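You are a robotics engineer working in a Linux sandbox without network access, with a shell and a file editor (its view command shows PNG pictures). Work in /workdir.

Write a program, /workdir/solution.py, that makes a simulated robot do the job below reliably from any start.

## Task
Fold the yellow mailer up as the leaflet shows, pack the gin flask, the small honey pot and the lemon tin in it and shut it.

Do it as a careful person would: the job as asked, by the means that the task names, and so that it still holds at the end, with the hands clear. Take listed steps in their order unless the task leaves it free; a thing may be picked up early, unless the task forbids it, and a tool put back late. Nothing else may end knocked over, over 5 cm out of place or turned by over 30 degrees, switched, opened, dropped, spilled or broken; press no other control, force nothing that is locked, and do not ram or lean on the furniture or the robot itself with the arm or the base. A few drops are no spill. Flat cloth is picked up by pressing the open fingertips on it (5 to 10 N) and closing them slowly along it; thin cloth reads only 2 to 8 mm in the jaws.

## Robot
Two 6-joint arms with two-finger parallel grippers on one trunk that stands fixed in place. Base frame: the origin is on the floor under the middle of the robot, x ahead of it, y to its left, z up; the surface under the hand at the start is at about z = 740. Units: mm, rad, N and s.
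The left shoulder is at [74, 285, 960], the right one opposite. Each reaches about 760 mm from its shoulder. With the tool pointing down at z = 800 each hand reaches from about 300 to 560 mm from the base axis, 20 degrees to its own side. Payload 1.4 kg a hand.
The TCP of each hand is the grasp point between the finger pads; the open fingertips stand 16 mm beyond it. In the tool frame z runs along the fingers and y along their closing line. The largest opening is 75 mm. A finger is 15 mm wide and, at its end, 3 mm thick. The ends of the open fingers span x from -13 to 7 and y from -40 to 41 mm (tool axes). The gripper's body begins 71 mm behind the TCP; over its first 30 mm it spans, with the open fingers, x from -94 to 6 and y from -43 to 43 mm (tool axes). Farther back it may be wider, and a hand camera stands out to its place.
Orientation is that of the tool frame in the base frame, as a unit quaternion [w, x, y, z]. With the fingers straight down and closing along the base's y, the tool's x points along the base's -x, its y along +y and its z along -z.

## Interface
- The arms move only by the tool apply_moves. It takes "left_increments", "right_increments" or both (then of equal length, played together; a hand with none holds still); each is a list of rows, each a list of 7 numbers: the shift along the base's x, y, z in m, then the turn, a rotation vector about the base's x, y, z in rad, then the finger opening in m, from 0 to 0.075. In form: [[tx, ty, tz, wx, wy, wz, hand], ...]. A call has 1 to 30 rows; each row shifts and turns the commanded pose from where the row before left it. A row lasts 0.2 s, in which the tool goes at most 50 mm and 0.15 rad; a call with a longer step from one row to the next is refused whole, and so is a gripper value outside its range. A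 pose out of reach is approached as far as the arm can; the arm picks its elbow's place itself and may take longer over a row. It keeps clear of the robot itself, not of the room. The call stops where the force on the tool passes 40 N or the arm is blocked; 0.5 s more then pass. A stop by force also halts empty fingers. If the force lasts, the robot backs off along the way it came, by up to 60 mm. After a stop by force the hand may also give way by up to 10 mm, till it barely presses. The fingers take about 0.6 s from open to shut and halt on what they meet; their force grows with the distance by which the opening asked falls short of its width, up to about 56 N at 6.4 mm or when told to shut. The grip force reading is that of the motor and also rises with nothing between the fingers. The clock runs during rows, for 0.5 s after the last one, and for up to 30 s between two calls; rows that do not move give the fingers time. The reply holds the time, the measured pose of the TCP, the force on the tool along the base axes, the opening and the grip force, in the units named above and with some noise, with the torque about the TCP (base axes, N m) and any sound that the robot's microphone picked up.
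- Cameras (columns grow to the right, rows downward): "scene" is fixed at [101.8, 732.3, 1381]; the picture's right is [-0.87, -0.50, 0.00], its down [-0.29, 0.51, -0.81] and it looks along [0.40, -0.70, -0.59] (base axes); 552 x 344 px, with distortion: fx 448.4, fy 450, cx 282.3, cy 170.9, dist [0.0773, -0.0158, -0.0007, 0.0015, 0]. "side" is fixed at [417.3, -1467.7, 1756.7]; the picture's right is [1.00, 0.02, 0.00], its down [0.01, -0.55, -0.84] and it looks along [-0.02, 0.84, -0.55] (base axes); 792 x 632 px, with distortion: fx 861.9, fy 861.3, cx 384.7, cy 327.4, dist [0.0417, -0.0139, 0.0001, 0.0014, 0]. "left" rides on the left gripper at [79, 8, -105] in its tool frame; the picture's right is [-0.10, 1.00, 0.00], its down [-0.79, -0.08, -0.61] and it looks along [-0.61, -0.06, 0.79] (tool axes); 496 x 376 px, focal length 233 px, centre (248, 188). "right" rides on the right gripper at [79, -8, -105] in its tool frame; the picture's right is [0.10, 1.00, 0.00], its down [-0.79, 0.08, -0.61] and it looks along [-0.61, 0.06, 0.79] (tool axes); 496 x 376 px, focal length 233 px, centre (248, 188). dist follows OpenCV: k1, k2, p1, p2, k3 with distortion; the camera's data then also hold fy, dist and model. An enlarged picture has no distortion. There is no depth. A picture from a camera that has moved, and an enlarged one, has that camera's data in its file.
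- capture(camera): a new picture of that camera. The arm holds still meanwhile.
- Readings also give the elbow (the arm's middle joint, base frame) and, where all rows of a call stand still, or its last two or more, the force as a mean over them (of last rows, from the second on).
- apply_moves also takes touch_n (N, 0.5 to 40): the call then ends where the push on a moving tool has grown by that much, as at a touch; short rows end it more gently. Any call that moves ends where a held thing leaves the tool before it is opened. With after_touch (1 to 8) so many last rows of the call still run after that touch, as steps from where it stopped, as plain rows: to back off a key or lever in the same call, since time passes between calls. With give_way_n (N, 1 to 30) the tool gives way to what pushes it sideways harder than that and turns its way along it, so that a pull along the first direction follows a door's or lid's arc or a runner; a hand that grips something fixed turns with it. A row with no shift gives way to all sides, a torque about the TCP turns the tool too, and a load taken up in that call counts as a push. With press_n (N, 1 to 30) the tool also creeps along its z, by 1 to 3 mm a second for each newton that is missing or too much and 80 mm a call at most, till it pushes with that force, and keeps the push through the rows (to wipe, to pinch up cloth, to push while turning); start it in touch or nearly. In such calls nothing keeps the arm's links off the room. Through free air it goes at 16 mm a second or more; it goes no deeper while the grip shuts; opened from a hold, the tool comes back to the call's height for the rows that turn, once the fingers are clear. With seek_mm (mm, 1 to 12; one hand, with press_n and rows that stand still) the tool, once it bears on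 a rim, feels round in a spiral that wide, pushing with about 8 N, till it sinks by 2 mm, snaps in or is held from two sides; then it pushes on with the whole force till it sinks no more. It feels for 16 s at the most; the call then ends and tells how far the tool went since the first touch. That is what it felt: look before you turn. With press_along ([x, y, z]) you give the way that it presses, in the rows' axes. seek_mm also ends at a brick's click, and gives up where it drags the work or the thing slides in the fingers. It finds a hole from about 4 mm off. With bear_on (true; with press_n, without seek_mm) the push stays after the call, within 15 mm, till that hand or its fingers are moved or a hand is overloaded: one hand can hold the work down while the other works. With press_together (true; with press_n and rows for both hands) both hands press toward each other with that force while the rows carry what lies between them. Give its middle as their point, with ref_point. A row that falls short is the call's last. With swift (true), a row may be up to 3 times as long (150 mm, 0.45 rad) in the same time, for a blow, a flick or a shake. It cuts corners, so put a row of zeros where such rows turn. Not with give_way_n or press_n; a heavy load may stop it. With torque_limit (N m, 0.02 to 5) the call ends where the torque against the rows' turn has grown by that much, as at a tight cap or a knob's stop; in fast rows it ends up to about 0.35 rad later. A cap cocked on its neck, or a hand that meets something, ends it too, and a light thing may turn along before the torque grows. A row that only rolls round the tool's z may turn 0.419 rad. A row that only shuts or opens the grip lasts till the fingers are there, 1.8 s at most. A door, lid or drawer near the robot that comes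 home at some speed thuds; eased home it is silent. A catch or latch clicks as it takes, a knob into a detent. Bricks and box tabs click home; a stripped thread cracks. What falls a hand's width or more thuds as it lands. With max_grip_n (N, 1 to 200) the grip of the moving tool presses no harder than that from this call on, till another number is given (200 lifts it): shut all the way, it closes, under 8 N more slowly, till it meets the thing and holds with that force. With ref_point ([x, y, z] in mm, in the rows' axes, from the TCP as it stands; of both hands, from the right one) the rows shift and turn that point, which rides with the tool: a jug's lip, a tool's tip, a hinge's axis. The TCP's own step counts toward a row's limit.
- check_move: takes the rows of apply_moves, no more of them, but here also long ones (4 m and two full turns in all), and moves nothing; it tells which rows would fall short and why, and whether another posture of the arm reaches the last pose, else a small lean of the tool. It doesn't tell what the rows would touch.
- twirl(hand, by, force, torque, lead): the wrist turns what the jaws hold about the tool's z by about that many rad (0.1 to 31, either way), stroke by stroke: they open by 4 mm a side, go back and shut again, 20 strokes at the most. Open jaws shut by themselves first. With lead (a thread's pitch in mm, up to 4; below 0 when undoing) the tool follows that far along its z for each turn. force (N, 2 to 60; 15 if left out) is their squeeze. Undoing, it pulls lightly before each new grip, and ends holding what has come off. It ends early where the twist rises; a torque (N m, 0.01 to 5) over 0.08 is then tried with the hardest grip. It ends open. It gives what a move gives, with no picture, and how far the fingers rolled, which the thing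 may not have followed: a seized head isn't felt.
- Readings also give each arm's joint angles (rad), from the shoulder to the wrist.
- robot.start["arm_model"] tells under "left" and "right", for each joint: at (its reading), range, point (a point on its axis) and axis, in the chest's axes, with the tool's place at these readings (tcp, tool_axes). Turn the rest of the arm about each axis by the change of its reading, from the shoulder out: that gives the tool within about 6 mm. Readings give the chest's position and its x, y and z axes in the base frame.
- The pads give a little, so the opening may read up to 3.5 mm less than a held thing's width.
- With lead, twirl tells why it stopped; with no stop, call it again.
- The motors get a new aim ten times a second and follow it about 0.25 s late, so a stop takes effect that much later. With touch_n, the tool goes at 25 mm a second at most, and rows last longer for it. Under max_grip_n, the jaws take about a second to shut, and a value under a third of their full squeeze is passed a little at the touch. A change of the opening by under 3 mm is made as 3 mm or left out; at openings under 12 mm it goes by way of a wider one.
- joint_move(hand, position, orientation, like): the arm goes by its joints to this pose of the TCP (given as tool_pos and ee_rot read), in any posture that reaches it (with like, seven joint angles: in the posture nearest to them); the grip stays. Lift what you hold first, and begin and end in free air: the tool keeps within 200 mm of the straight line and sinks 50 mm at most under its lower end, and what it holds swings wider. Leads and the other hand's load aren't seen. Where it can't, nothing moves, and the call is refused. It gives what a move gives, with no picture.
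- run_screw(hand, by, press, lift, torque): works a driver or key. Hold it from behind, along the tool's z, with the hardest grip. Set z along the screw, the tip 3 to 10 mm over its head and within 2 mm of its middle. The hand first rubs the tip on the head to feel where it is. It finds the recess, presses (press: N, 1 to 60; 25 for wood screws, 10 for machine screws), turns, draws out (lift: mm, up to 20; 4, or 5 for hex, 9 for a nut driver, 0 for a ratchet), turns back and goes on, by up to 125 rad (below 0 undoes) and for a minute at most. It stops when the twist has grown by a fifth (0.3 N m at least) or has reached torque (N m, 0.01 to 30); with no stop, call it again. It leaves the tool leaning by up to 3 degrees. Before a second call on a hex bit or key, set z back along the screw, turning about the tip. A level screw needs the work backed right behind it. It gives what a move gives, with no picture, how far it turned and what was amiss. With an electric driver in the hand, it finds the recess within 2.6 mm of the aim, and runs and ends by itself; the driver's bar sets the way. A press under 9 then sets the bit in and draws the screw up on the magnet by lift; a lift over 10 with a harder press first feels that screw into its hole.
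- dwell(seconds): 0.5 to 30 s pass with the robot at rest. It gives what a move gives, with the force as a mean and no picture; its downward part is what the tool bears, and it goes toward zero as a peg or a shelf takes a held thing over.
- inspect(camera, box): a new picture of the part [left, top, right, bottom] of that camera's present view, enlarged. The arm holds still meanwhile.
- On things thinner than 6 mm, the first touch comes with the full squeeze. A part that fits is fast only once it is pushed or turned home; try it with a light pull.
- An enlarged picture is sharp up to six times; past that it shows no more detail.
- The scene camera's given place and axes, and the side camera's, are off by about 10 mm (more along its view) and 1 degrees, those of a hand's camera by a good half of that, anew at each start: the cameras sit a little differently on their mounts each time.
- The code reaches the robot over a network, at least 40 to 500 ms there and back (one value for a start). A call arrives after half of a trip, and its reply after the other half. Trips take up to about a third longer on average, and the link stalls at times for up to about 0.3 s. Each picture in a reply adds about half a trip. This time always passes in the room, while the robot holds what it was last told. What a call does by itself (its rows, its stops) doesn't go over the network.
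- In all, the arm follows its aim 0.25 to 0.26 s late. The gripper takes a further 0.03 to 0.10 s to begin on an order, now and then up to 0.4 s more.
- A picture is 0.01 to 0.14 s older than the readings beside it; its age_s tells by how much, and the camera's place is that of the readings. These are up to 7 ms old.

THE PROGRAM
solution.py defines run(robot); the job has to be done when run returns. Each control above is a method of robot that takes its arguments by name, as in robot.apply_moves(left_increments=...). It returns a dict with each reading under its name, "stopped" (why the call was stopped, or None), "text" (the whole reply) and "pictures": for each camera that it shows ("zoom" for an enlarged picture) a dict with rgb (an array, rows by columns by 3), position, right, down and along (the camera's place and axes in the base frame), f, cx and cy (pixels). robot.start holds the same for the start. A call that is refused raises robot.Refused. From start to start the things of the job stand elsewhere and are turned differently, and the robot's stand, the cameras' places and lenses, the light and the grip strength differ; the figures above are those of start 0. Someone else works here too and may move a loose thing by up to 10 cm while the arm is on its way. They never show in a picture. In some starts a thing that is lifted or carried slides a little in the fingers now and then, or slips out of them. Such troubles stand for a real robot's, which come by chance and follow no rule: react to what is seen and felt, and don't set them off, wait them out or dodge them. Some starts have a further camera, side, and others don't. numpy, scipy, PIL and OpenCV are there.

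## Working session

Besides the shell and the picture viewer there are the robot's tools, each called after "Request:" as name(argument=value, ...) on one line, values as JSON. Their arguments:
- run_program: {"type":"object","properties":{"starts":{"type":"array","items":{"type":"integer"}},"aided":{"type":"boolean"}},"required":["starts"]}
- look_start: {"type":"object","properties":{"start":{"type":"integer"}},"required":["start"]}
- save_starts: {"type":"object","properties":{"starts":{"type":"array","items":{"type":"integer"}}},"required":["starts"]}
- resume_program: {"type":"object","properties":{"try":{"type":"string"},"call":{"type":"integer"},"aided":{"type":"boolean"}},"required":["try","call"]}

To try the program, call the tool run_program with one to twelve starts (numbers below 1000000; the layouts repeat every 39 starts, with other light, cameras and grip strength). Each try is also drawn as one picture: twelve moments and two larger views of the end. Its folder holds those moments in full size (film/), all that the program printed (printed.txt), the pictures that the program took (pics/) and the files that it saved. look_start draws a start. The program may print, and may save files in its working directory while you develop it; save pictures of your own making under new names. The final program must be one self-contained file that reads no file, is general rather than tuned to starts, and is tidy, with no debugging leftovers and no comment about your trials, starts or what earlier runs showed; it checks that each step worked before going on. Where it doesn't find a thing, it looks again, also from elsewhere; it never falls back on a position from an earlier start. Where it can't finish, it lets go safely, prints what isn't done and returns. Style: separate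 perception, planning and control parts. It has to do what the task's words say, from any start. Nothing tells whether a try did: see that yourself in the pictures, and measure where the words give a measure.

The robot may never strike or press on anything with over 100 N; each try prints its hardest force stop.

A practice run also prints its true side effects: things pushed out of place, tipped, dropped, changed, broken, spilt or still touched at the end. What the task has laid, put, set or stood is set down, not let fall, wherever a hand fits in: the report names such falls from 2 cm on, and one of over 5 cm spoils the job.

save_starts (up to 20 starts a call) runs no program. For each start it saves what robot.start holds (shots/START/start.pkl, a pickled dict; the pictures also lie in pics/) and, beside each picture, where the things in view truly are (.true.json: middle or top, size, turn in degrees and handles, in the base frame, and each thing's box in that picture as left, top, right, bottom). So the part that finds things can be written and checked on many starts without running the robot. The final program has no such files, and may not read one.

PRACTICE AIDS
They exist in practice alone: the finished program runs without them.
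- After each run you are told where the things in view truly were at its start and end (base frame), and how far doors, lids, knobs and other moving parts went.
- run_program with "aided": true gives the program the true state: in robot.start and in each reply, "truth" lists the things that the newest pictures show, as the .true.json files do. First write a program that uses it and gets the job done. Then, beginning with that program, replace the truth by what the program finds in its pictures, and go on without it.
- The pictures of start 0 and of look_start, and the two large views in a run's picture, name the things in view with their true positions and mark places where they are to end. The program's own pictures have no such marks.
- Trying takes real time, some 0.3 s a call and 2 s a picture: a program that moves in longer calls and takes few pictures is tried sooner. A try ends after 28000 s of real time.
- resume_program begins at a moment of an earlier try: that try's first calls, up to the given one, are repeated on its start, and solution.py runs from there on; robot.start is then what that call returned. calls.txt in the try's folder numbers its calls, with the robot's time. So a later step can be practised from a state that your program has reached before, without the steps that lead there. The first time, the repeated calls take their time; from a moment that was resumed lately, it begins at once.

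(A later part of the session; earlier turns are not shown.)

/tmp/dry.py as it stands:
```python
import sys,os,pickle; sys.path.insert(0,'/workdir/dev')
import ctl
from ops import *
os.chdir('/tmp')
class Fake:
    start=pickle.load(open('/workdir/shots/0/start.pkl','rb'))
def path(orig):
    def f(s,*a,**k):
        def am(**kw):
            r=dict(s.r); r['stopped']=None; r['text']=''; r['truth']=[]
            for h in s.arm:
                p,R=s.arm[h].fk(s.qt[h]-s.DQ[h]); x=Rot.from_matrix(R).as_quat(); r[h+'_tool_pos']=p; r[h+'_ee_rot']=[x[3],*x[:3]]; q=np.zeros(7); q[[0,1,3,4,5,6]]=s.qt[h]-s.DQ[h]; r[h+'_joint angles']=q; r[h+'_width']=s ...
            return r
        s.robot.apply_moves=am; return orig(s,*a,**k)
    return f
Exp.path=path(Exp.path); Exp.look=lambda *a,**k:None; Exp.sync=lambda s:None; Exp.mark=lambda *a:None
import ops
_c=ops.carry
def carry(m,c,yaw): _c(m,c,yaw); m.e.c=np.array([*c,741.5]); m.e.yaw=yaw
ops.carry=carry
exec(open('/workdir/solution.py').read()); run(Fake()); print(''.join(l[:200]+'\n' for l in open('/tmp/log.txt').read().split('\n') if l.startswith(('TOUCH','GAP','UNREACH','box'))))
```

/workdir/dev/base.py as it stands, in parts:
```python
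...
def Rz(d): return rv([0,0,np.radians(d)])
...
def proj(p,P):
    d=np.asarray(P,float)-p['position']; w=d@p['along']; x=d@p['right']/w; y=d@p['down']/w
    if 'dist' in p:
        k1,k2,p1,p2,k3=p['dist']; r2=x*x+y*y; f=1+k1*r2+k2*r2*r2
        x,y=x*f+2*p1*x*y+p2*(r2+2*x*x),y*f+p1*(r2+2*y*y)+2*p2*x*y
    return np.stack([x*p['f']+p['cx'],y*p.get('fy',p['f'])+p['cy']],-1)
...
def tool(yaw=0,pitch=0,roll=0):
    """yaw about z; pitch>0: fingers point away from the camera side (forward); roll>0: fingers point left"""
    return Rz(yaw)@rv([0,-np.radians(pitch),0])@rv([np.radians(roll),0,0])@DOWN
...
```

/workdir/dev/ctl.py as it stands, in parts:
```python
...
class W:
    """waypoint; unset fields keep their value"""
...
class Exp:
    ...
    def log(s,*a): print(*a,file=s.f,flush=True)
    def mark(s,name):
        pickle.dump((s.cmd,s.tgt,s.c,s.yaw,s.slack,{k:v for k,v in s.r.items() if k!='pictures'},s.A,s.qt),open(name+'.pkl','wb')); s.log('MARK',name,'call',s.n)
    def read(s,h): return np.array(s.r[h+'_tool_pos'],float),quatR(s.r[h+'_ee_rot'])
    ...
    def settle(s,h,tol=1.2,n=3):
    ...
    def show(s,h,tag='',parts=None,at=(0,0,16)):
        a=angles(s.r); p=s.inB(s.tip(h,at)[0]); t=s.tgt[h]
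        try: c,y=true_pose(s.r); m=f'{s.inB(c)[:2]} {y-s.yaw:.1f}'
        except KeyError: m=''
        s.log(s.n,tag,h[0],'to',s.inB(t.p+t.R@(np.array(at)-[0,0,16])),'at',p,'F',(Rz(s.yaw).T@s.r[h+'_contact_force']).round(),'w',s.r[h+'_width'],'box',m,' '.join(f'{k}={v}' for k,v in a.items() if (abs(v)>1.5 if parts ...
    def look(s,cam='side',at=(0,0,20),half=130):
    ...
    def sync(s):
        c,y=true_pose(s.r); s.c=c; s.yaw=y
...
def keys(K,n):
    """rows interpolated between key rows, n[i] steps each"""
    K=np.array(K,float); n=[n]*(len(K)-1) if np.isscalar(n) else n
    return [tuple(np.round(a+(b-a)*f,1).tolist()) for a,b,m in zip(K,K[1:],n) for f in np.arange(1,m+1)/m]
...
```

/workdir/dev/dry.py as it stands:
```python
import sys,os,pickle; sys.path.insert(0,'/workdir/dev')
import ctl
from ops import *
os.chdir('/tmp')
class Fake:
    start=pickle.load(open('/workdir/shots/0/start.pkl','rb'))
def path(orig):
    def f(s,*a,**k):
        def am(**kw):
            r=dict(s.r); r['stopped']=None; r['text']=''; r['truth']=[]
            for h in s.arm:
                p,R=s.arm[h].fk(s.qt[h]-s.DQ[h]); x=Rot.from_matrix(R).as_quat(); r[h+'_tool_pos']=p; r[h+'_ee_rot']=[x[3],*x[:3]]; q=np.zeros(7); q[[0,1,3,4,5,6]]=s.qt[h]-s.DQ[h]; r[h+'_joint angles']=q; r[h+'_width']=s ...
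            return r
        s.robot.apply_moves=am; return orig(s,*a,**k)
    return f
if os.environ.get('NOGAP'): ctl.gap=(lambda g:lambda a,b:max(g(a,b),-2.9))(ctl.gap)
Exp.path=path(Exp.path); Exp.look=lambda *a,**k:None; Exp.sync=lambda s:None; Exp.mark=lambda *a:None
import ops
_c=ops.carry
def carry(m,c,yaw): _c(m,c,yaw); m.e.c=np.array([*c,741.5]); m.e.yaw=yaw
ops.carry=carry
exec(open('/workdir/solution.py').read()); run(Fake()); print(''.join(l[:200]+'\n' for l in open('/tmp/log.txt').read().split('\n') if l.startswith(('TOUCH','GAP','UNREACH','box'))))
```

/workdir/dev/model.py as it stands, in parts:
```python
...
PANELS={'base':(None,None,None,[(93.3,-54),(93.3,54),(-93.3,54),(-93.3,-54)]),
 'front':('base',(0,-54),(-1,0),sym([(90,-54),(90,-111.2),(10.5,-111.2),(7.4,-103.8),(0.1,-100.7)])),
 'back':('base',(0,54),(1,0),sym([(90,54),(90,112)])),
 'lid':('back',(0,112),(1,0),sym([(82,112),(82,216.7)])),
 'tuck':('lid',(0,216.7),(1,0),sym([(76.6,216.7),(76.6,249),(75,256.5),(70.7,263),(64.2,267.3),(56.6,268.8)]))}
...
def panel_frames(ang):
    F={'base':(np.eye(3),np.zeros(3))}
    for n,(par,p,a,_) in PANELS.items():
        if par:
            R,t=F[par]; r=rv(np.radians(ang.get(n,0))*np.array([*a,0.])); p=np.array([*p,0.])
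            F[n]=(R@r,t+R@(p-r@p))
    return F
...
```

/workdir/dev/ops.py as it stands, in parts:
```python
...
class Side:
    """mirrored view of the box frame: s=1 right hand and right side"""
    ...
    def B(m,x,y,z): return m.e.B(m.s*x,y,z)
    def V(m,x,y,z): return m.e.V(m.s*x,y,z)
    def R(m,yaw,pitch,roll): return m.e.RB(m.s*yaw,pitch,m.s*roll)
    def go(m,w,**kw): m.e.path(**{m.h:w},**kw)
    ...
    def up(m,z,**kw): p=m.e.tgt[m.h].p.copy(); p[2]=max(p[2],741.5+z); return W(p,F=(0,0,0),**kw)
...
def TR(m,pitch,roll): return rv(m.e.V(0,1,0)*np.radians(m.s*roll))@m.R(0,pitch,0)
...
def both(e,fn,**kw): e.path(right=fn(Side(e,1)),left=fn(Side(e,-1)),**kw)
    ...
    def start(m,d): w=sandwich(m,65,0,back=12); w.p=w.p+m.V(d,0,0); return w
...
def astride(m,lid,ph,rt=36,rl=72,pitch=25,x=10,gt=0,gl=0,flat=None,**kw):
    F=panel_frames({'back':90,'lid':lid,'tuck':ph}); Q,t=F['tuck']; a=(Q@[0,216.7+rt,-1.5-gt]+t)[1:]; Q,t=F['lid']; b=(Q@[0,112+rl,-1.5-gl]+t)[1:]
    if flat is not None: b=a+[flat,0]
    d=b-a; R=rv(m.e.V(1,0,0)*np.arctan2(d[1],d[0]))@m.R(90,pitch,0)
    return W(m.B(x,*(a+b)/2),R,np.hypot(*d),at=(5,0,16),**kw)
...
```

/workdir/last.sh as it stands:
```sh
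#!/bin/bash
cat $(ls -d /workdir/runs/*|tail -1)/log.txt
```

```bash
cd /workdir && cat >> dev/ops.py <<'EOF'

def backstop(m,x=20,roll=48,F=8):
    e=m.e; R=TR(m,2,roll); a=(6,0,16)
    m.go([W(m.B(150,85,150),R,0),W(m.B(x+25,72,45),at=a),W(m.B(x,66,12),at=a)],free=True); e.settle(m.h)
    m.go([W(m.B(x,58,8),at=a),W(m.B(x,58,-3),at=a),W(F=(0,0,-F))],step=5); e.show(m.h,'stop',[],a)
def close3(m,x=-15):
    e=m.e; P=['tuck','lid','wingR','wingL']; l=e.A.get('lid',0); V=lambda y,z:m.V(0,y,z); o=Side(e,-m.s)
    backstop(o)
    w=astride(m,l,48,gt=12,flat=59,x=x); m.go([W(w.p+V(-20,40),w.R,w.w,at=w.at),w],free=True); e.settle(m.h)
    m.go([astride(m,a,b,flat=59,x=x,F=V(0,-f)) for a,b,f in[(l,50,0),(l+8,58,2.5),(20,68,3.5),(30,80,3.5)]],step=6,hold=1); e.show(m.h,30,P,(5,0,16))
    e.look('side',(0,0,90),130); e.mark('astride')
    for seg in([(37,92,1.5,3,56)],[(42,103,3,3,52)],[(46,114,4,2.5,50)],[(54,116,4,2.5,None)]):
        m.go([astride(m,a,b,x=x,F=V(fy,-fz),flat=fl) for a,b,fy,fz,fl in seg],step=5,hold=1); e.show(m.h,seg[-1],P,(5,0,16))
    e.look('side',(0,0,90),130); e.look('left',half=200)
    for a,b,rt in((62,113,33),(69,108,27)): m.go(astride(m,a,b,rt,x=x),step=5,hold=1); e.show(m.h,a,P,(5,0,16))
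    e.look('side',(0,0,70),130)
    for a,b,fz in((73,102,4),(82,96,5),(90,90,6),(90,90,12)): m.go(astride(m,a,b,8,gt=18,x=x,F=V(0,-fz)),step=5,hold=1); e.show(m.h,a,P,(5,0,16))
    m.go([W(F=(0,0,0)),m.up(120)],hold=5); e.show(m.h,'off',P); o.go([W(F=(0,0,0)),W(o.B(45,75,45)),W(o.B(150,85,150))]); both(e,lambda m:W(np.array([330,-m.s*300,930.]),tool(0,20,0))); e.look('side',(0,0,50),130); e.show(m.h,'end',P)
EOF
cat > solution.py <<'EOF'
import sys; sys.path.insert(0,'/workdir/dev')
from ops import *
@guard
def run(robot):
    e=Exp(robot,'089_start0/tuck'); R=Side(e,1); L=Side(e,-1)
    close3(R); e.mark('down')
EOF
python dev/dry.py
```

```text
(no output)
```

Request:
resume_program(try="089_start0", call=357, aided=true)

```text
start 0: the program ran to its end; ended at 708 s after 28 calls; force stops 0; side effects: none; picture: runs/091_start0/film.png
truly, at the start (base frame, mm): yellow mailer middle [398.0, -63.0, 741.0], turned -98.0 degrees; gin flask middle [425.0, 259.0, 751.0], turned 180.0 degrees; yellow mailer inside top [402.0, -63.0, 743.0], turned -98.0 degrees; small honey pot middle [303.0, -439.0, 756.0], turned 156.0 degrees; lemon tin middle [421.0, -387.0, 749.0], turned 136.0 degrees; yellow mailer left front ear middle [334.0, 62.0, 741.0], turned to -0.0 degrees (shut 90.0, open 0.0); yellow mailer front wall middle [317.0, -50.0, 741.0], turned to 0.0 degrees (shut 90.0, open 0.0); yellow mailer left outer wall middle [416.0, 59.0, 741.0], turned to -0.0 degrees (shut 90.0, open 0.0); yellow mailer left wall top middle [421.0, 91.0, 741.0], turned to 0.0 degrees (shut 90.0, open 0.0); yellow mailer right inner wall middle [371.0, -247.0, 741.0], turned to 0.0 degrees (shut 90.0, open 0.0); yellow mailer right wall top middle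 [376.0, -216.0, 741.0], turned to 0.0 degrees (shut 90.0, open 0.0); yellow mailer right front ear middle [301.0, -163.0, 741.0], turned to -0.0 degrees (shut 90.0, open 0.0); yellow mailer right outer wall middle [381.0, -184.0, 741.0], turned to -0.0 degrees (shut 90.0, open 0.0); yellow mailer left inner wall middle [426.0, 122.0, 741.0], turned to 0.0 degrees (shut 90.0, open 0.0); yellow mailer left back ear middle [496.0, 38.0, 741.0], turned to 0.0 degrees (shut 90.0, open 0.0); yellow mailer right back ear middle [463.0, -187.0, 741.0], turned to 0.0 degrees (shut 90.0, open 0.0)
truly, at the end (base frame, mm): yellow mailer middle [388.0, 3.0, 741.0], turned -92.0 degrees; gin flask middle [383.0, 22.0, 754.0], turned 179.0 degrees; small honey pot middle [377.0, -53.0, 759.0], turned -166.0 degrees; lemon tin middle [384.0, 16.0, 775.0], turned 179.0 degrees; yellow mailer right wall top middle [384.0, -87.0, 799.0], turned to 91.5 degrees (shut 90.0, open 0.0); yellow mailer left wall top middle [391.0, 93.0, 800.0], turned to 83.7 degrees (shut 90.0, open 0.0); yellow mailer right lid wing middle [381.0, -79.0, 792.0], turned to 88.6 degrees (shut 90.0, open 0.0); yellow mailer left lid wing middle [386.0, 86.0, 792.0], turned to 88.7 degrees (shut 90.0, open 0.0); yellow mailer right outer wall middle [384.0, -90.0, 771.0], turned to 89.5 degrees (shut 90.0, open 0.0); yellow mailer left front ear middle [360.0, 94.0, 769.0], turned to 89.5 degrees (shut 90.0, open 0.0); yellow mailer left outer wall middle [391.0, 97.0, 771.0], turned to 89.6 degrees (shut 90.0, open 0.0); yellow mailer right inner wall middle [385.0, -83.0, 771.0], turned to 87.8 degrees (shut 90.0, open 0.0); yellow mailer left inner wall middle [391.0, 90.0, 772.0], turned to 95.6 degrees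 (shut 90.0, open 0.0); box leaflet middle [625.0, 324.0, 873.0], turned -89.0 degrees; yellow mailer tuck flap middle [337.0, 5.0, 799.0], turned to 101.0 degrees (shut 90.0, open 0.0); yellow mailer lid middle [389.0, 3.0, 812.0], turned to 74.9 degrees (shut 90.0, open 0.0)
truly, parts that move: yellow mailer left front ear turns from 90 (shut) to 0 (open) degrees: -0 at the start, -0 to 89.5 on the way, 89.5 at the end; yellow mailer front wall turns from 90 (shut) to 0 (open) degrees: 0 at the start, 0 to 89.6 on the way, 89.3 at the end; yellow mailer left outer wall turns from 90 (shut) to 0 (open) degrees: -0 at the start, -0 to 89.6 on the way, 89.6 at the end; yellow mailer left wall top turns from 90 (shut) to 0 (open) degrees: 0 at the start, 0 to 83.7 on the way, 83.7 at the end; yellow mailer right inner wall turns from 90 (shut) to 0 (open) degrees: 0 at the start, 0 to 87.8 on the way, 87.8 at the end; yellow mailer right wall top turns from 90 (shut) to 0 (open) degrees: 0 at the start, 0 to 91.6 on the way, 91.5 at the end; yellow mailer right front ear turns from 90 (shut) to 0 (open) degrees: -0 at the start, -0 to -0 on the way, -0 at the end; yellow mailer right outer wall turns from 90 (shut) to 0 (open) degrees: -0 at the start, -0 to 89.5 on the way, 89.5 at the end
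```

```bash
cd /workdir && ./last.sh
```

```text
  settle [2.6, 3.6, 3.2] 1.8
5 stop l to [-20.  58.  -3.] at [-21.4  59.8  -5.1] F [-2. -8. 12.] w 0.0 box [ 0.1 -1. ] 0.2  [l back/f-1:3,70=2 lid/body=-3 outL/body=1 table/f1:3,14=-0]
  settle [3.1, 3.7, 2.2] 2.2
10 30 r to [-15.   -3.2 137.8] at [-12.8  -2.9 139. ] F [-4.  5.  4.] w 58.9 box [ 0.1 -1. ] 0.2 tuck=75.9 lid=30.3 wingL=85.3 wingR=84.0 [l back/f1:3,70=3 outL/body=2 table/f1:3,14=0]
MARK astride call 11
12 (37, 92, 1.5, 3, 56) r to [-15.   -9.9 120.1] at [-12.3  -6.6 126.7] F [-2.  3.  4.] w 55.9 box [ 0.1 -1. ] 0.2 tuck=87.5 lid=34.3 wingL=86.1 wingR=85.9 [l back/f1:3,70=3 outL/body=2 table/f1:3,14=0]
13 (42, 103, 3, 3, 52) r to [-15.  -11.9 107.2] at [-11.  -10.4 108.8] F [ 1. -2.  6.] w 52.2 box [ 0.1 -1. ] 0.2 tuck=98.6 lid=42.1 wingL=87.5 wingR=87.5 [l back/f1:3,70=3 outL/body=2 table/f1:3,14=0]
14 (46, 114, 4, 2.5, 50) r to [-15.  -10.   97.4] at [-10.5  -8.9  99.7] F [-0. -4.  6.] w 49.5 box [ 0.1 -1. ] 0.2 tuck=108.7 lid=45.8 wingL=87.8 wingR=87.8 [l back/f1:3,70=3 outL/body=2 table/f1:3,14=0]
15 (54, 116, 4, 2.5, None) r to [-15.  -20.9  92.9] at [-11.7  -4.  106.2] F [-3.  3.  1.] w 39.1 box [ 0.1 -1. ] 0.7 tuck=129.5 lid=36.0 wingL=87.8 wingR=87.8 [l back/f1:3,70=3 outL/body=2 table/f1:3,14=0]
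18 62 r to [-15.  -25.8  83.8] at [-11.5  -8.1  97.9] F [ 0. -0.  7.] w 39.1 box [ 0.1 -1. ] 0.5 tuck=130.3 lid=42.2 wingL=87.8 wingR=87.8 [l back/f1:3,70=3 outL/body=2 table/f1:3,14=0]
19 69 r to [-15.  -29.7  76.9] at [-11.2  -6.8  95.2] F [ 6. -4.  5.] w 37.5 box [ 0.1 -1. ] 0.5 tuck=132.0 lid=44.3 wingL=87.8 wingR=87.8 [l back/f1:3,70=3 outL/body=2 table/f1:3,14=0]
21 73 r to [-15.  -40.3  81.4] at [-15.2   4.6 103.3] F [4. 0. 7.] w 51.3 box [-0.9 -1.1] 0.2 tuck=120.2 lid=22.3 wingL=87.8 wingR=87.8 [l back/f1:3,70=3 outL/body=2 table/f1:3,14=0]
22 82 r to [-15.  -43.3  67.4] at [-15.8 -22.9  76.5] F [-3.  4.  3.] w 51.8 box [-0.8 -4. ] 0.8 tuck=113.0 lid=63.4 wingL=88.3 wingR=88.3 [l back/f1:3,70=3 outL/body=2 table/f1:3,14=0]
23 90 r to [-15.  -44.1  54.8] at [-15.4 -28.   62.2] F [-3.  4.  3.] w 51.8 box [-0.8 -4. ] 1.0 lid=78.7 tuck=108.3 wingL=88.7 wingR=88.6 [l back/f1:3,70=3 outL/body=2 table/f1:3,14=0]
24 90 r to [-15.  -44.1  54.8] at [-14.4 -29.7  60.8] F [-1.  5.  8.] w 51.5 box [-0.8 -4. ] 1.0 lid=78.8 tuck=108.2 wingL=88.7 wingR=88.6 [l back/f1:3,70=3 outL/body=2 table/f1:3,14=0]
25 off r to [-19.5 -44.5 120. ] at [-18.9 -41.1 128.9] F [ 1. -0. -2.] w 54.1 box [-0.8 -4. ] 1.0 lid=74.9 tuck=101.0 wingL=88.7 wingR=88.6 [l back/f1:3,70=3 outL/body=2 table/f1:3,14=0]
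28 end r to [304.8 -46.4 188.5] at [306.7 -46.6 189.5] F [-1. -1. -1.] w 54.1 box [-0.8 -4. ] 0.9 wingR=88.6 wingL=88.7 tuck=101.0
MARK down call 28
```

View /workdir/v/a.png

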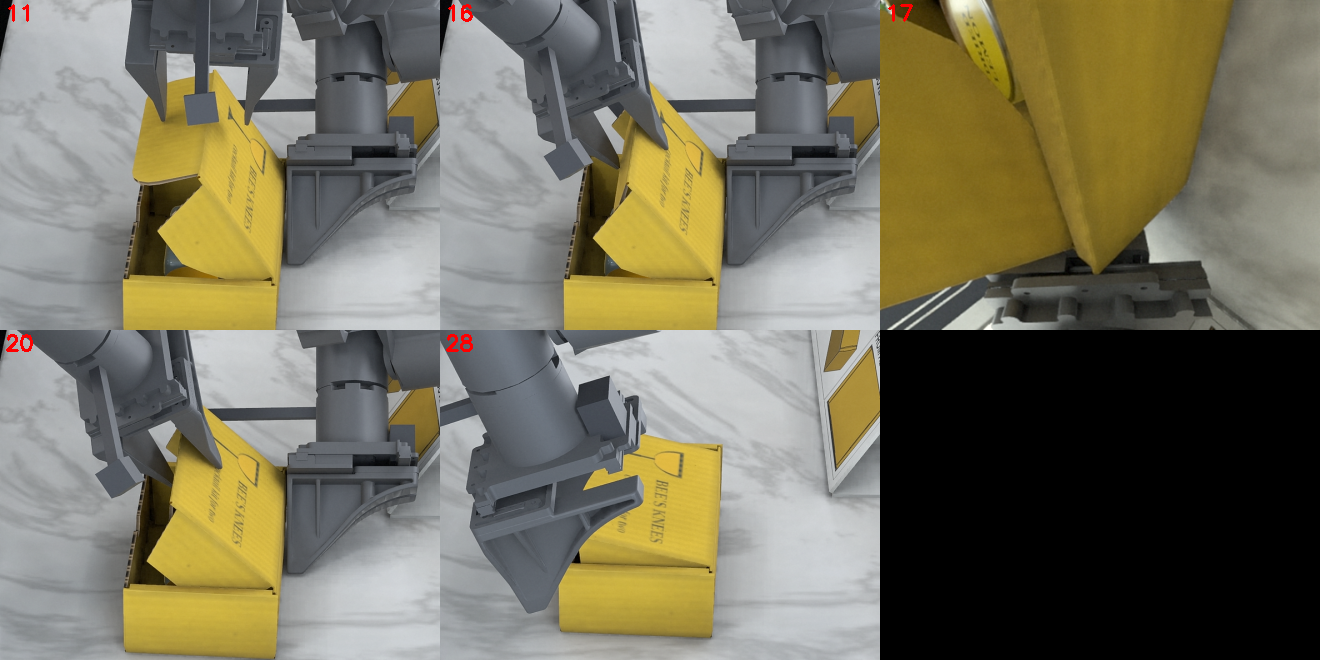

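```bash
cd /workdir && cat >> dev/ops.py <<'EOF'
def presslid(m,x=0):
    e=m.e; P=['tuck','lid','wingR','wingL']; e.sync()
    def on(lid,off,**kw): Q,t=panel_frames({'back':90,'lid':lid})['lid']; return W(m.B(*(Q@[x,195,-off]+t)),m.R(45,20,0),0,**kw)
    m.go([on(70,50),on(72,8)],step=20); e.show(m.h,'top',P)
    for lid,F in((80,2),(86,4),(90,5),(92,10),(92,15)): m.go(on(lid,1.5,F=(0,0,-F)),step=5,hold=2); e.show(m.h,lid,P)
    m.go([on(90,1.5,F=(0,0,0)),on(90,60)],step=10,hold=5); e.show(m.h,'off',P)
    m.go(W(np.array([330,-m.s*350,1000.]),tool(0,20,0)),hold=25); e.look('side',(0,0,50),130); e.show(m.h,'end',P)
EOF
cat > solution.py <<'EOF'
import sys; sys.path.insert(0,'/workdir/dev')
from ops import *
@guard
def run(robot):
    e=Exp(robot,'091_start0/down'); R=Side(e,1); L=Side(e,-1)
    presslid(R); e.mark('shut'); e.log([t for t in e.r['truth'] if 'lid' in t['name'] or 'tuck' in t['name']])
EOF
python dev/dry.py
```

```text
(no output)
```

Request:
resume_program(try="091_start0", call=385, aided=true)

```text
start 0: the program ran to its end; ended at 733 s after 10 calls; force stops 0; side effects: none; picture: runs/092_start0/film.png
truly, at the start (base frame, mm): yellow mailer middle [398.0, -63.0, 741.0], turned -98.0 degrees; gin flask middle [425.0, 259.0, 751.0], turned 180.0 degrees; yellow mailer inside top [402.0, -63.0, 743.0], turned -98.0 degrees; small honey pot middle [303.0, -439.0, 756.0], turned 156.0 degrees; lemon tin middle [421.0, -387.0, 749.0], turned 136.0 degrees; yellow mailer left front ear middle [334.0, 62.0, 741.0], turned to -0.0 degrees (shut 90.0, open 0.0); yellow mailer front wall middle [317.0, -50.0, 741.0], turned to 0.0 degrees (shut 90.0, open 0.0); yellow mailer left outer wall middle [416.0, 59.0, 741.0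], turned to -0.0 degrees (shut 90.0, open 0.0); yellow mailer left wall top middle [421.0, 91.0, 741.0], turned to 0.0 degrees (shut 90.0, open 0.0); yellow mailer right inner wall middle [371.0, -247.0, 741.0], turned to 0.0 degrees (shut 90.0, open 0.0); yellow mailer right wall top middle [376.0, -216.0, 741.0], turned to 0.0 degrees (shut 90.0, open 0.0); yellow mailer right front ear middle [301.0, -163.0, 741.0], turned to -0.0 degrees (shut 90.0, open 0.0); yellow mailer right outer wall middle [381.0, -184.0, 741.0], turned to -0.0 degrees (shut 90.0, open 0.0); yellow mailer left inner wall middle [426.0, 122.0, 741.0], turned to 0.0 degrees (shut 90.0, open 0.0); yellow mailer left back ear middle [496.0, 38.0, 741.0], turned to 0.0 degrees (shut 90.0, open 0.0); yellow mailer right back ear middle [463.0, -187.0, 741.0], turned to 0.0 degrees (shut 90.0, open 0.0)
truly, at the end (base frame, mm): yellow mailer middle [388.0, 3.0, 741.0], turned -92.0 degrees; gin flask middle [383.0, 22.0, 754.0], turned 179.0 degrees; small honey pot middle [377.0, -53.0, 759.0], turned -166.0 degrees; lemon tin middle [384.0, 16.0, 775.0], turned 179.0 degrees; yellow mailer left wall top middle [391.0, 93.0, 800.0], turned to 83.7 degrees (shut 90.0, open 0.0); yellow mailer left front ear middle [360.0, 94.0, 769.0], turned to 89.5 degrees (shut 90.0, open 0.0); yellow mailer left outer wall middle [391.0, 97.0, 771.0], turned to 89.5 degrees (shut 90.0, open 0.0); yellow mailer left inner wall middle [391.0, 90.0, 772.0], turned to 95.6 degrees (shut 90.0, open 0.0); yellow mailer left lid wing middle [391.0, 86.0, 776.0], turned to 89.0 degrees (shut 90.0, open 0.0); box leaflet middle [625.0, 324.0, 873.0], turned -89.0 degrees; yellow mailer lid middle [388.0, 3.0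, 797.0], turned to 91.3 degrees (shut 90.0, open 0.0); yellow mailer right wall top middle [384.0, -87.0, 799.0], turned to 91.5 degrees (shut 90.0, open 0.0); yellow mailer front wall middle [333.0, 5.0, 770.0], turned to 89.2 degrees (shut 90.0, open 0.0); yellow mailer tuck flap middle [336.0, 5.0, 769.0], turned to 88.3 degrees (shut 90.0, open 0.0); yellow mailer right outer wall middle [384.0, -90.0, 771.0], turned to 89.5 degrees (shut 90.0, open 0.0); yellow mailer right lid wing middle [385.0, -79.0, 776.0], turned to 88.9 degrees (shut 90.0, open 0.0)
truly, parts that move: yellow mailer left front ear turns from 90 (shut) to 0 (open) degrees: -0 at the start, -0 to 89.5 on the way, 89.5 at the end; yellow mailer front wall turns from 90 (shut) to 0 (open) degrees: 0 at the start, 0 to 89.6 on the way, 89.2 at the end; yellow mailer left outer wall turns from 90 (shut) to 0 (open) degrees: -0 at the start, -0 to 89.6 on the way, 89.5 at the end; yellow mailer left wall top turns from 90 (shut) to 0 (open) degrees: 0 at the start, 0 to 83.7 on the way, 83.7 at the end; yellow mailer right inner wall turns from 90 (shut) to 0 (open) degrees: 0 at the start, 0 to 87.8 on the way, 87.8 at the end; yellow mailer right wall top turns from 90 (shut) to 0 (open) degrees: 0 at the start, 0 to 91.6 on the way, 91.5 at the end; yellow mailer right front ear turns from 90 (shut) to 0 (open) degrees: -0 at the start, -0 to -0 on the way, -0 at the end; yellow mailer right outer wall turns from 90 (shut) to 0 (open) degrees: -0 at the start, -0 to 89.5 on the way, 89.5 at the end
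```

```bash
cd /workdir && ./last.sh
```

```text
1 top r to [ -0.  -22.5  91.3] at [ -0.1 -22.5  90.3] F [1. 1. 3.] w 0.0 box [0. 0.] -0.1 lid=74.9 tuck=101.0 wingR=88.6 wingL=88.7
2 80 r to [  0.  -27.5  73.9] at [  1.7 -28.7  71.5] F [0. 1. 4.] w 0.0 box [0. 0.] -0.1 lid=82.3 tuck=96.5 wingR=88.7 wingL=88.7
3 86 r to [ -0.  -28.7  65.3] at [  1.7 -30.   61.7] F [0. 2. 4.] w 0.0 box [0. 0.] -0.1 lid=88.7 tuck=90.9 wingR=88.9 wingL=88.9
4 90 r to [  0.  -29.   59.5] at [  2.3 -30.2  57.3] F [-1.  1.  7.] w 0.0 box [0. 0.] -0.1 lid=91.2 tuck=88.3 wingR=88.9 wingL=89.0
5 92 r to [ -0.  -29.   56.6] at [  2.4 -30.8  56.5] F [-1.  1. 14.] w 0.0 box [0. 0.] -0.1 lid=91.3 tuck=88.3 wingR=88.9 wingL=89.0
6 92 r to [ -0.  -29.   56.6] at [  3.1 -31.2  55.7] F [-1.  1. 18.] w 0.0 box [0. 0.] -0.1 lid=91.3 tuck=88.3 wingR=88.9 wingL=89.0
7 off r to [ -0. -29. 118.] at [  1.5 -28.8 118.7] F [ 1.  1. -3.] w 0.0 box [0. 0.] -0.1 lid=91.3 tuck=88.3 wingR=88.9 wingL=89.0
10 end r to [354.9 -45.2 258.5] at [356.5 -43.6 257.1] F [-2. -4. -3.] w 0.0 box [0. 0.] 0.0 wingL=89.0 lid=91.3 tuck=88.3
MARK shut call 10
[{'name': 'yellow mailer left lid wing', 'centre': [391.0, 86.0, 776.0], 'handles': [[381.0, 86.0, 756.0]], 'moves': 'turns', 'axis': [-1.0, 0.03, -0.04], 'pivot': [392.0, 85.0, 797.0], 'now': 89.0, 'shut_open': [90.0, 0.0]}, {'name': 'yellow mailer lid', 'centre': [388.0, 3.0, 797.0], 'moves': 'turns', 'axis': [-0.03, -1.0, 0.0], 'pivot': [440.0, 1.0, 799.0], 'now': 91.3, 'shut_open': [90.0, 0.0]}, {'name': 'yellow mailer tuck flap', 'centre': [336.0, 5.0, 769.0], 'handles': [[336.0, 5.0, 752.0]], 'moves': 'turns', 'axis': [-0.03, -1.0, 0.0], 'pivot': [336.0, 5.0, 795.0], 'now': 88.3, 'shut_open': [90.0, 0.0]}]
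```

View /workdir/v/a.png

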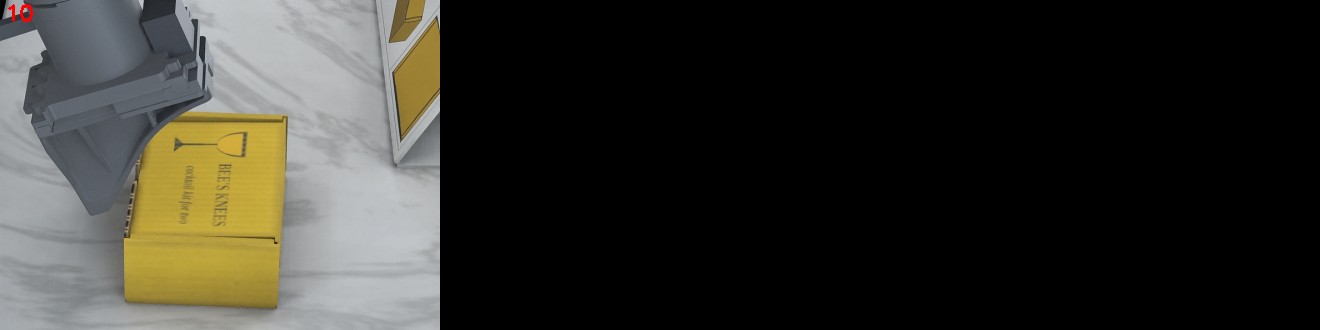

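```bash
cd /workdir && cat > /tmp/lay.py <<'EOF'
import sys; sys.path.insert(0,'/workdir/dev')
from model import *
import glob
ims=[]
for k in range(39):
    st=pickle.load(open(f'/workdir/shots/{k}/start.pkl','rb'))
    im=cv2.resize(st['pictures']['scene']['rgb'][:,:,::-1],(276,172),interpolation=cv2.INTER_AREA); cv2.putText(im,str(k),(3,16),0,0.6,(0,0,255),2); ims.append(im)
ims+=[0*im]*3
cv2.imwrite('/workdir/v/b.png',np.vstack([np.hstack(ims[i:i+6]) for i in range(0,42,6)]))
for k in range(39):
    th={}
    for f in glob.glob(f'/workdir/shots/{k}/pics/*.true.json'):
        for t in json.load(open(f))['things']: th[t['name']]=t
    st=pickle.load(open(f'/workdir/shots/{k}/start.pkl','rb'))
    g=lambda n:(' '.join('%4d'%v for v in th[n]['centre'][:2])+' %4d'%th[n]['yaw']) if n in th else '-'*14
    print('%2d'%k,'|',g('yellow mailer'),int(th['yellow mailer']['centre'][2]),'|',g('gin flask'),'|',g('small honey pot')[:9],'|',g('lemon tin')[:9],'|',g('box leaflet'),'S' if 'side' in st['pictures'] else '-',[n for n in th if 'mailer' not in n and n not in('gin flask','small honey pot','lemon tin','box leaflet')] or '')
print(th['box leaflet'],th['gin flask'],th['lemon tin'],st.keys(),st['chest position'])
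EOF
python /tmp/lay.py
```

```text
 0 |  398  -63  -98 741 |  425  259  180 |  303 -439 |  421 -387 | -------------- S 
 1 |  367   -8  -72 741 |  357  418 -175 |  506 -270 |  581 -136 | -------------- S 
 2 |  287  -20  -83 741 |  414  304  -98 |  298 -332 |  546 -157 | -------------- S 
 3 |  313  -54  -86 741 |  350  309  -67 |  252 -378 |  386 -423 | -------------- S 
 4 |  461 -142  -77 741 |  354  108  -19 |  589 -407 |  344 -404 | -------------- S 
 5 |  391 -113  -73 741 |  308  240  102 |  253 -370 |  322 -481 | -------------- S 
 6 |  270  -53 -105 741 |  254  336  137 |  241 -408 |  372 -299 | -------------- S 
 7 |  519  -76  147 741 |  466  217  -43 |  628 -288 |  511 -379 | -------------- S 
 8 |  417  -54 -100 741 |  462  353  -76 |  307 -256 |  510 -301 | -------------- S 
 9 |  410   96 -109 741 |  415  417   67 |  317 -305 |  332 -223 | -------------- S 
10 |  360   49 -114 741 |  317  467   25 |  427 -210 |  404 -285 | -------------- S 
11 |  362   -7 -117 741 |  366  239 -101 |  551 -395 |  415 -273 | -------------- S 
12 |  394   69 -101 741 |  431  491  -18 |  466 -341 |  426 -219 | -------------- S 
13 |  453  -29  -73 741 |  423  276  -70 |  348 -233 |  485 -360 | -------------- S 
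14 |  306  -25  -75 741 |  389  431  -43 |  284 -232 |  599 -106 | -------------- S 
15 |  337   66 -115 741 |  336  398  106 |  316 -317 |  388 -194 | -------------- S 
16 |  415  -78  -64 741 |  402  212  113 |  392 -304 |  302 -422 | -------------- S 
17 |  281   12  -87 741 |  315  422   54 |  459 -295 |  512 -172 | -------------- S 
18 |  441 -104  -85 741 |  408  312   60 |  512 -345 |  346 -357 | -------------- S 
19 |  440   28  144 741 |  418  396  -13 |  588 -256 |  471 -347 | -------------- S 
20 |  305  -70 -106 741 |  368  192   66 |  380 -368 |  291 -455 | -------------- S 
21 |  371 -103  -77 741 |  439  309  152 |  508 -425 |  383 -379 | -------------- S 
22 |  405   83  -64 741 |  432  406   91 |  593  -43 |  363 -242 | -------------- S 
23 |  393 -169    8 741 |  443  370  154 |  570 -225 |  413 -420 | -------------- S 
24 |  314 -152  -75 741 |  384  244 -179 |  394 -502 |  537 -316 | -------------- S 
25 |  331 -172  -89 741 |  286  160  114 |  444 -496 |  279 -503 | -------------- S 
26 |  440  -12  -90 741 |  458  438  159 |  481 -294 |  652 -184 | -------------- S 
27 |  363 -108  -88 741 |  374  228   80 |  497 -276 |  407 -486 | -------------- S 
28 |  474    3  -81 741 |  329  405   36 |  297 -264 |  279  -26 | -------------- S 
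29 |  401  -20  -76 741 |  346  313  -55 |  472 -344 |  394 -281 | -------------- S 
30 |  438  -47  -66 741 |  470  350 -117 |  692 -195 |  420 -313 | -------------- S 
31 |  468   51 -119 741 |  542  301 -113 |  632 -155 |  725 -265 | -------------- S ['absinthe glass']
32 |  444   64  136 741 |  395  315  -78 |  451 -322 |  478 -180 | -------------- S 
33 |  462  -87  148 741 |  257  235  114 |  286 -316 |  291 -419 | -------------- S 
34 |  385 -103  -74 741 |  371  342  -63 |  493 -355 |  539 -272 | -------------- S ['absinthe glass']
35 |  234 -167  -88 742 |  378  203  -49 |  451 -296 |  462 -382 | -------------- S 
36 |  371   23  156 741 |  309  296 -167 |  376 -388 |  468 -287 | -------------- S 
37 |  403  -63  -93 741 |  329  352  -78 |  385 -358 |  490 -364 | -------------- S 
38 |  339   33  -86 741 |  399  345   65 |  262 -262 |  561 -165 | -------------- S Traceback (most recent call last):
  File "/tmp/lay.py", line 17, in <module>
    print(th['box leaflet'],th['gin flask'],th['lemon tin'],st.keys(),st['chest position'])
          ~~^^^^^^^^^^^^^^^
KeyError: 'box leaflet'
```

View /workdir/v/b.png

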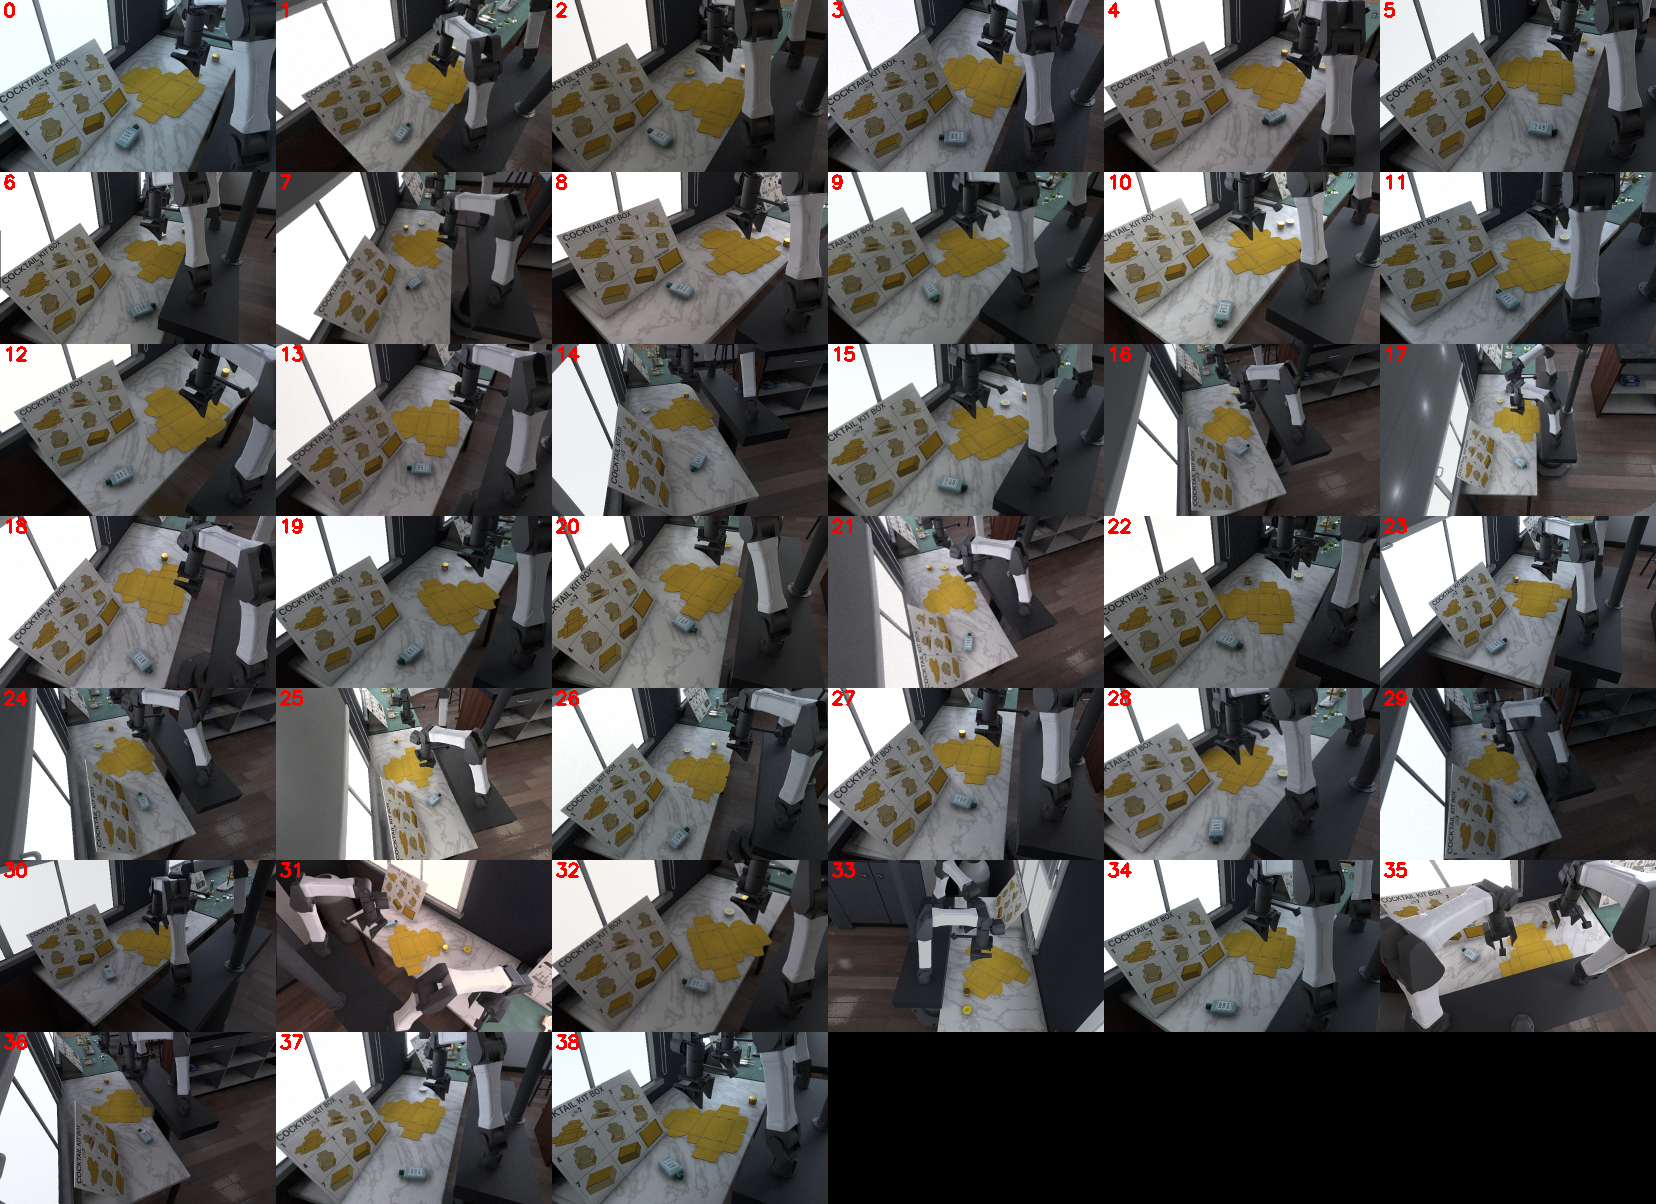

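```bash
cd /workdir && cat > /tmp/top.py <<'EOF'
import sys; sys.path.insert(0,'/workdir/dev')
from model import *
ims=[]; k_=4.5
X,Y=np.meshgrid(np.arange(950,0,-k_),np.arange(700,-700,-k_),indexing='ij'); P=np.stack([X,Y,0*X+740],-1)
for k in range(39):
    st=pickle.load(open(f'/workdir/shots/{k}/start.pkl','rb')); p=st['pictures']['side']
    uv=proj(p,P); im=cv2.remap(p['rgb'][:,:,::-1].copy(),uv[...,0].astype('f4'),uv[...,1].astype('f4'),cv2.INTER_LINEAR)
    im=np.clip(im*(200/np.percentile(im,85)),0,255).astype('u1')
    px=lambda Q:np.stack([(700-Q[:,1])/k_,(950-Q[:,0])/k_],1).astype('i4')
    for n,v in PANELS.items():
        Q=np.array([[x,y,0] for x,y in v[3]])@Rz(-90).T+[410,0,0]; cv2.polylines(im,[px(Q)],True,(0,0,255),1)
    cv2.putText(im,str(k),(3,16),0,0.6,(0,0,255),2); ims.append(im)
ims+=[0*im]*1
for j in(0,1): cv2.imwrite(f'/workdir/v/b{j}.png',np.vstack([np.hstack(ims[i:i+5]) for i in range(20*j,20*j+20,5)]))
EOF
python /tmp/top.py
```

```text
(no output)
```

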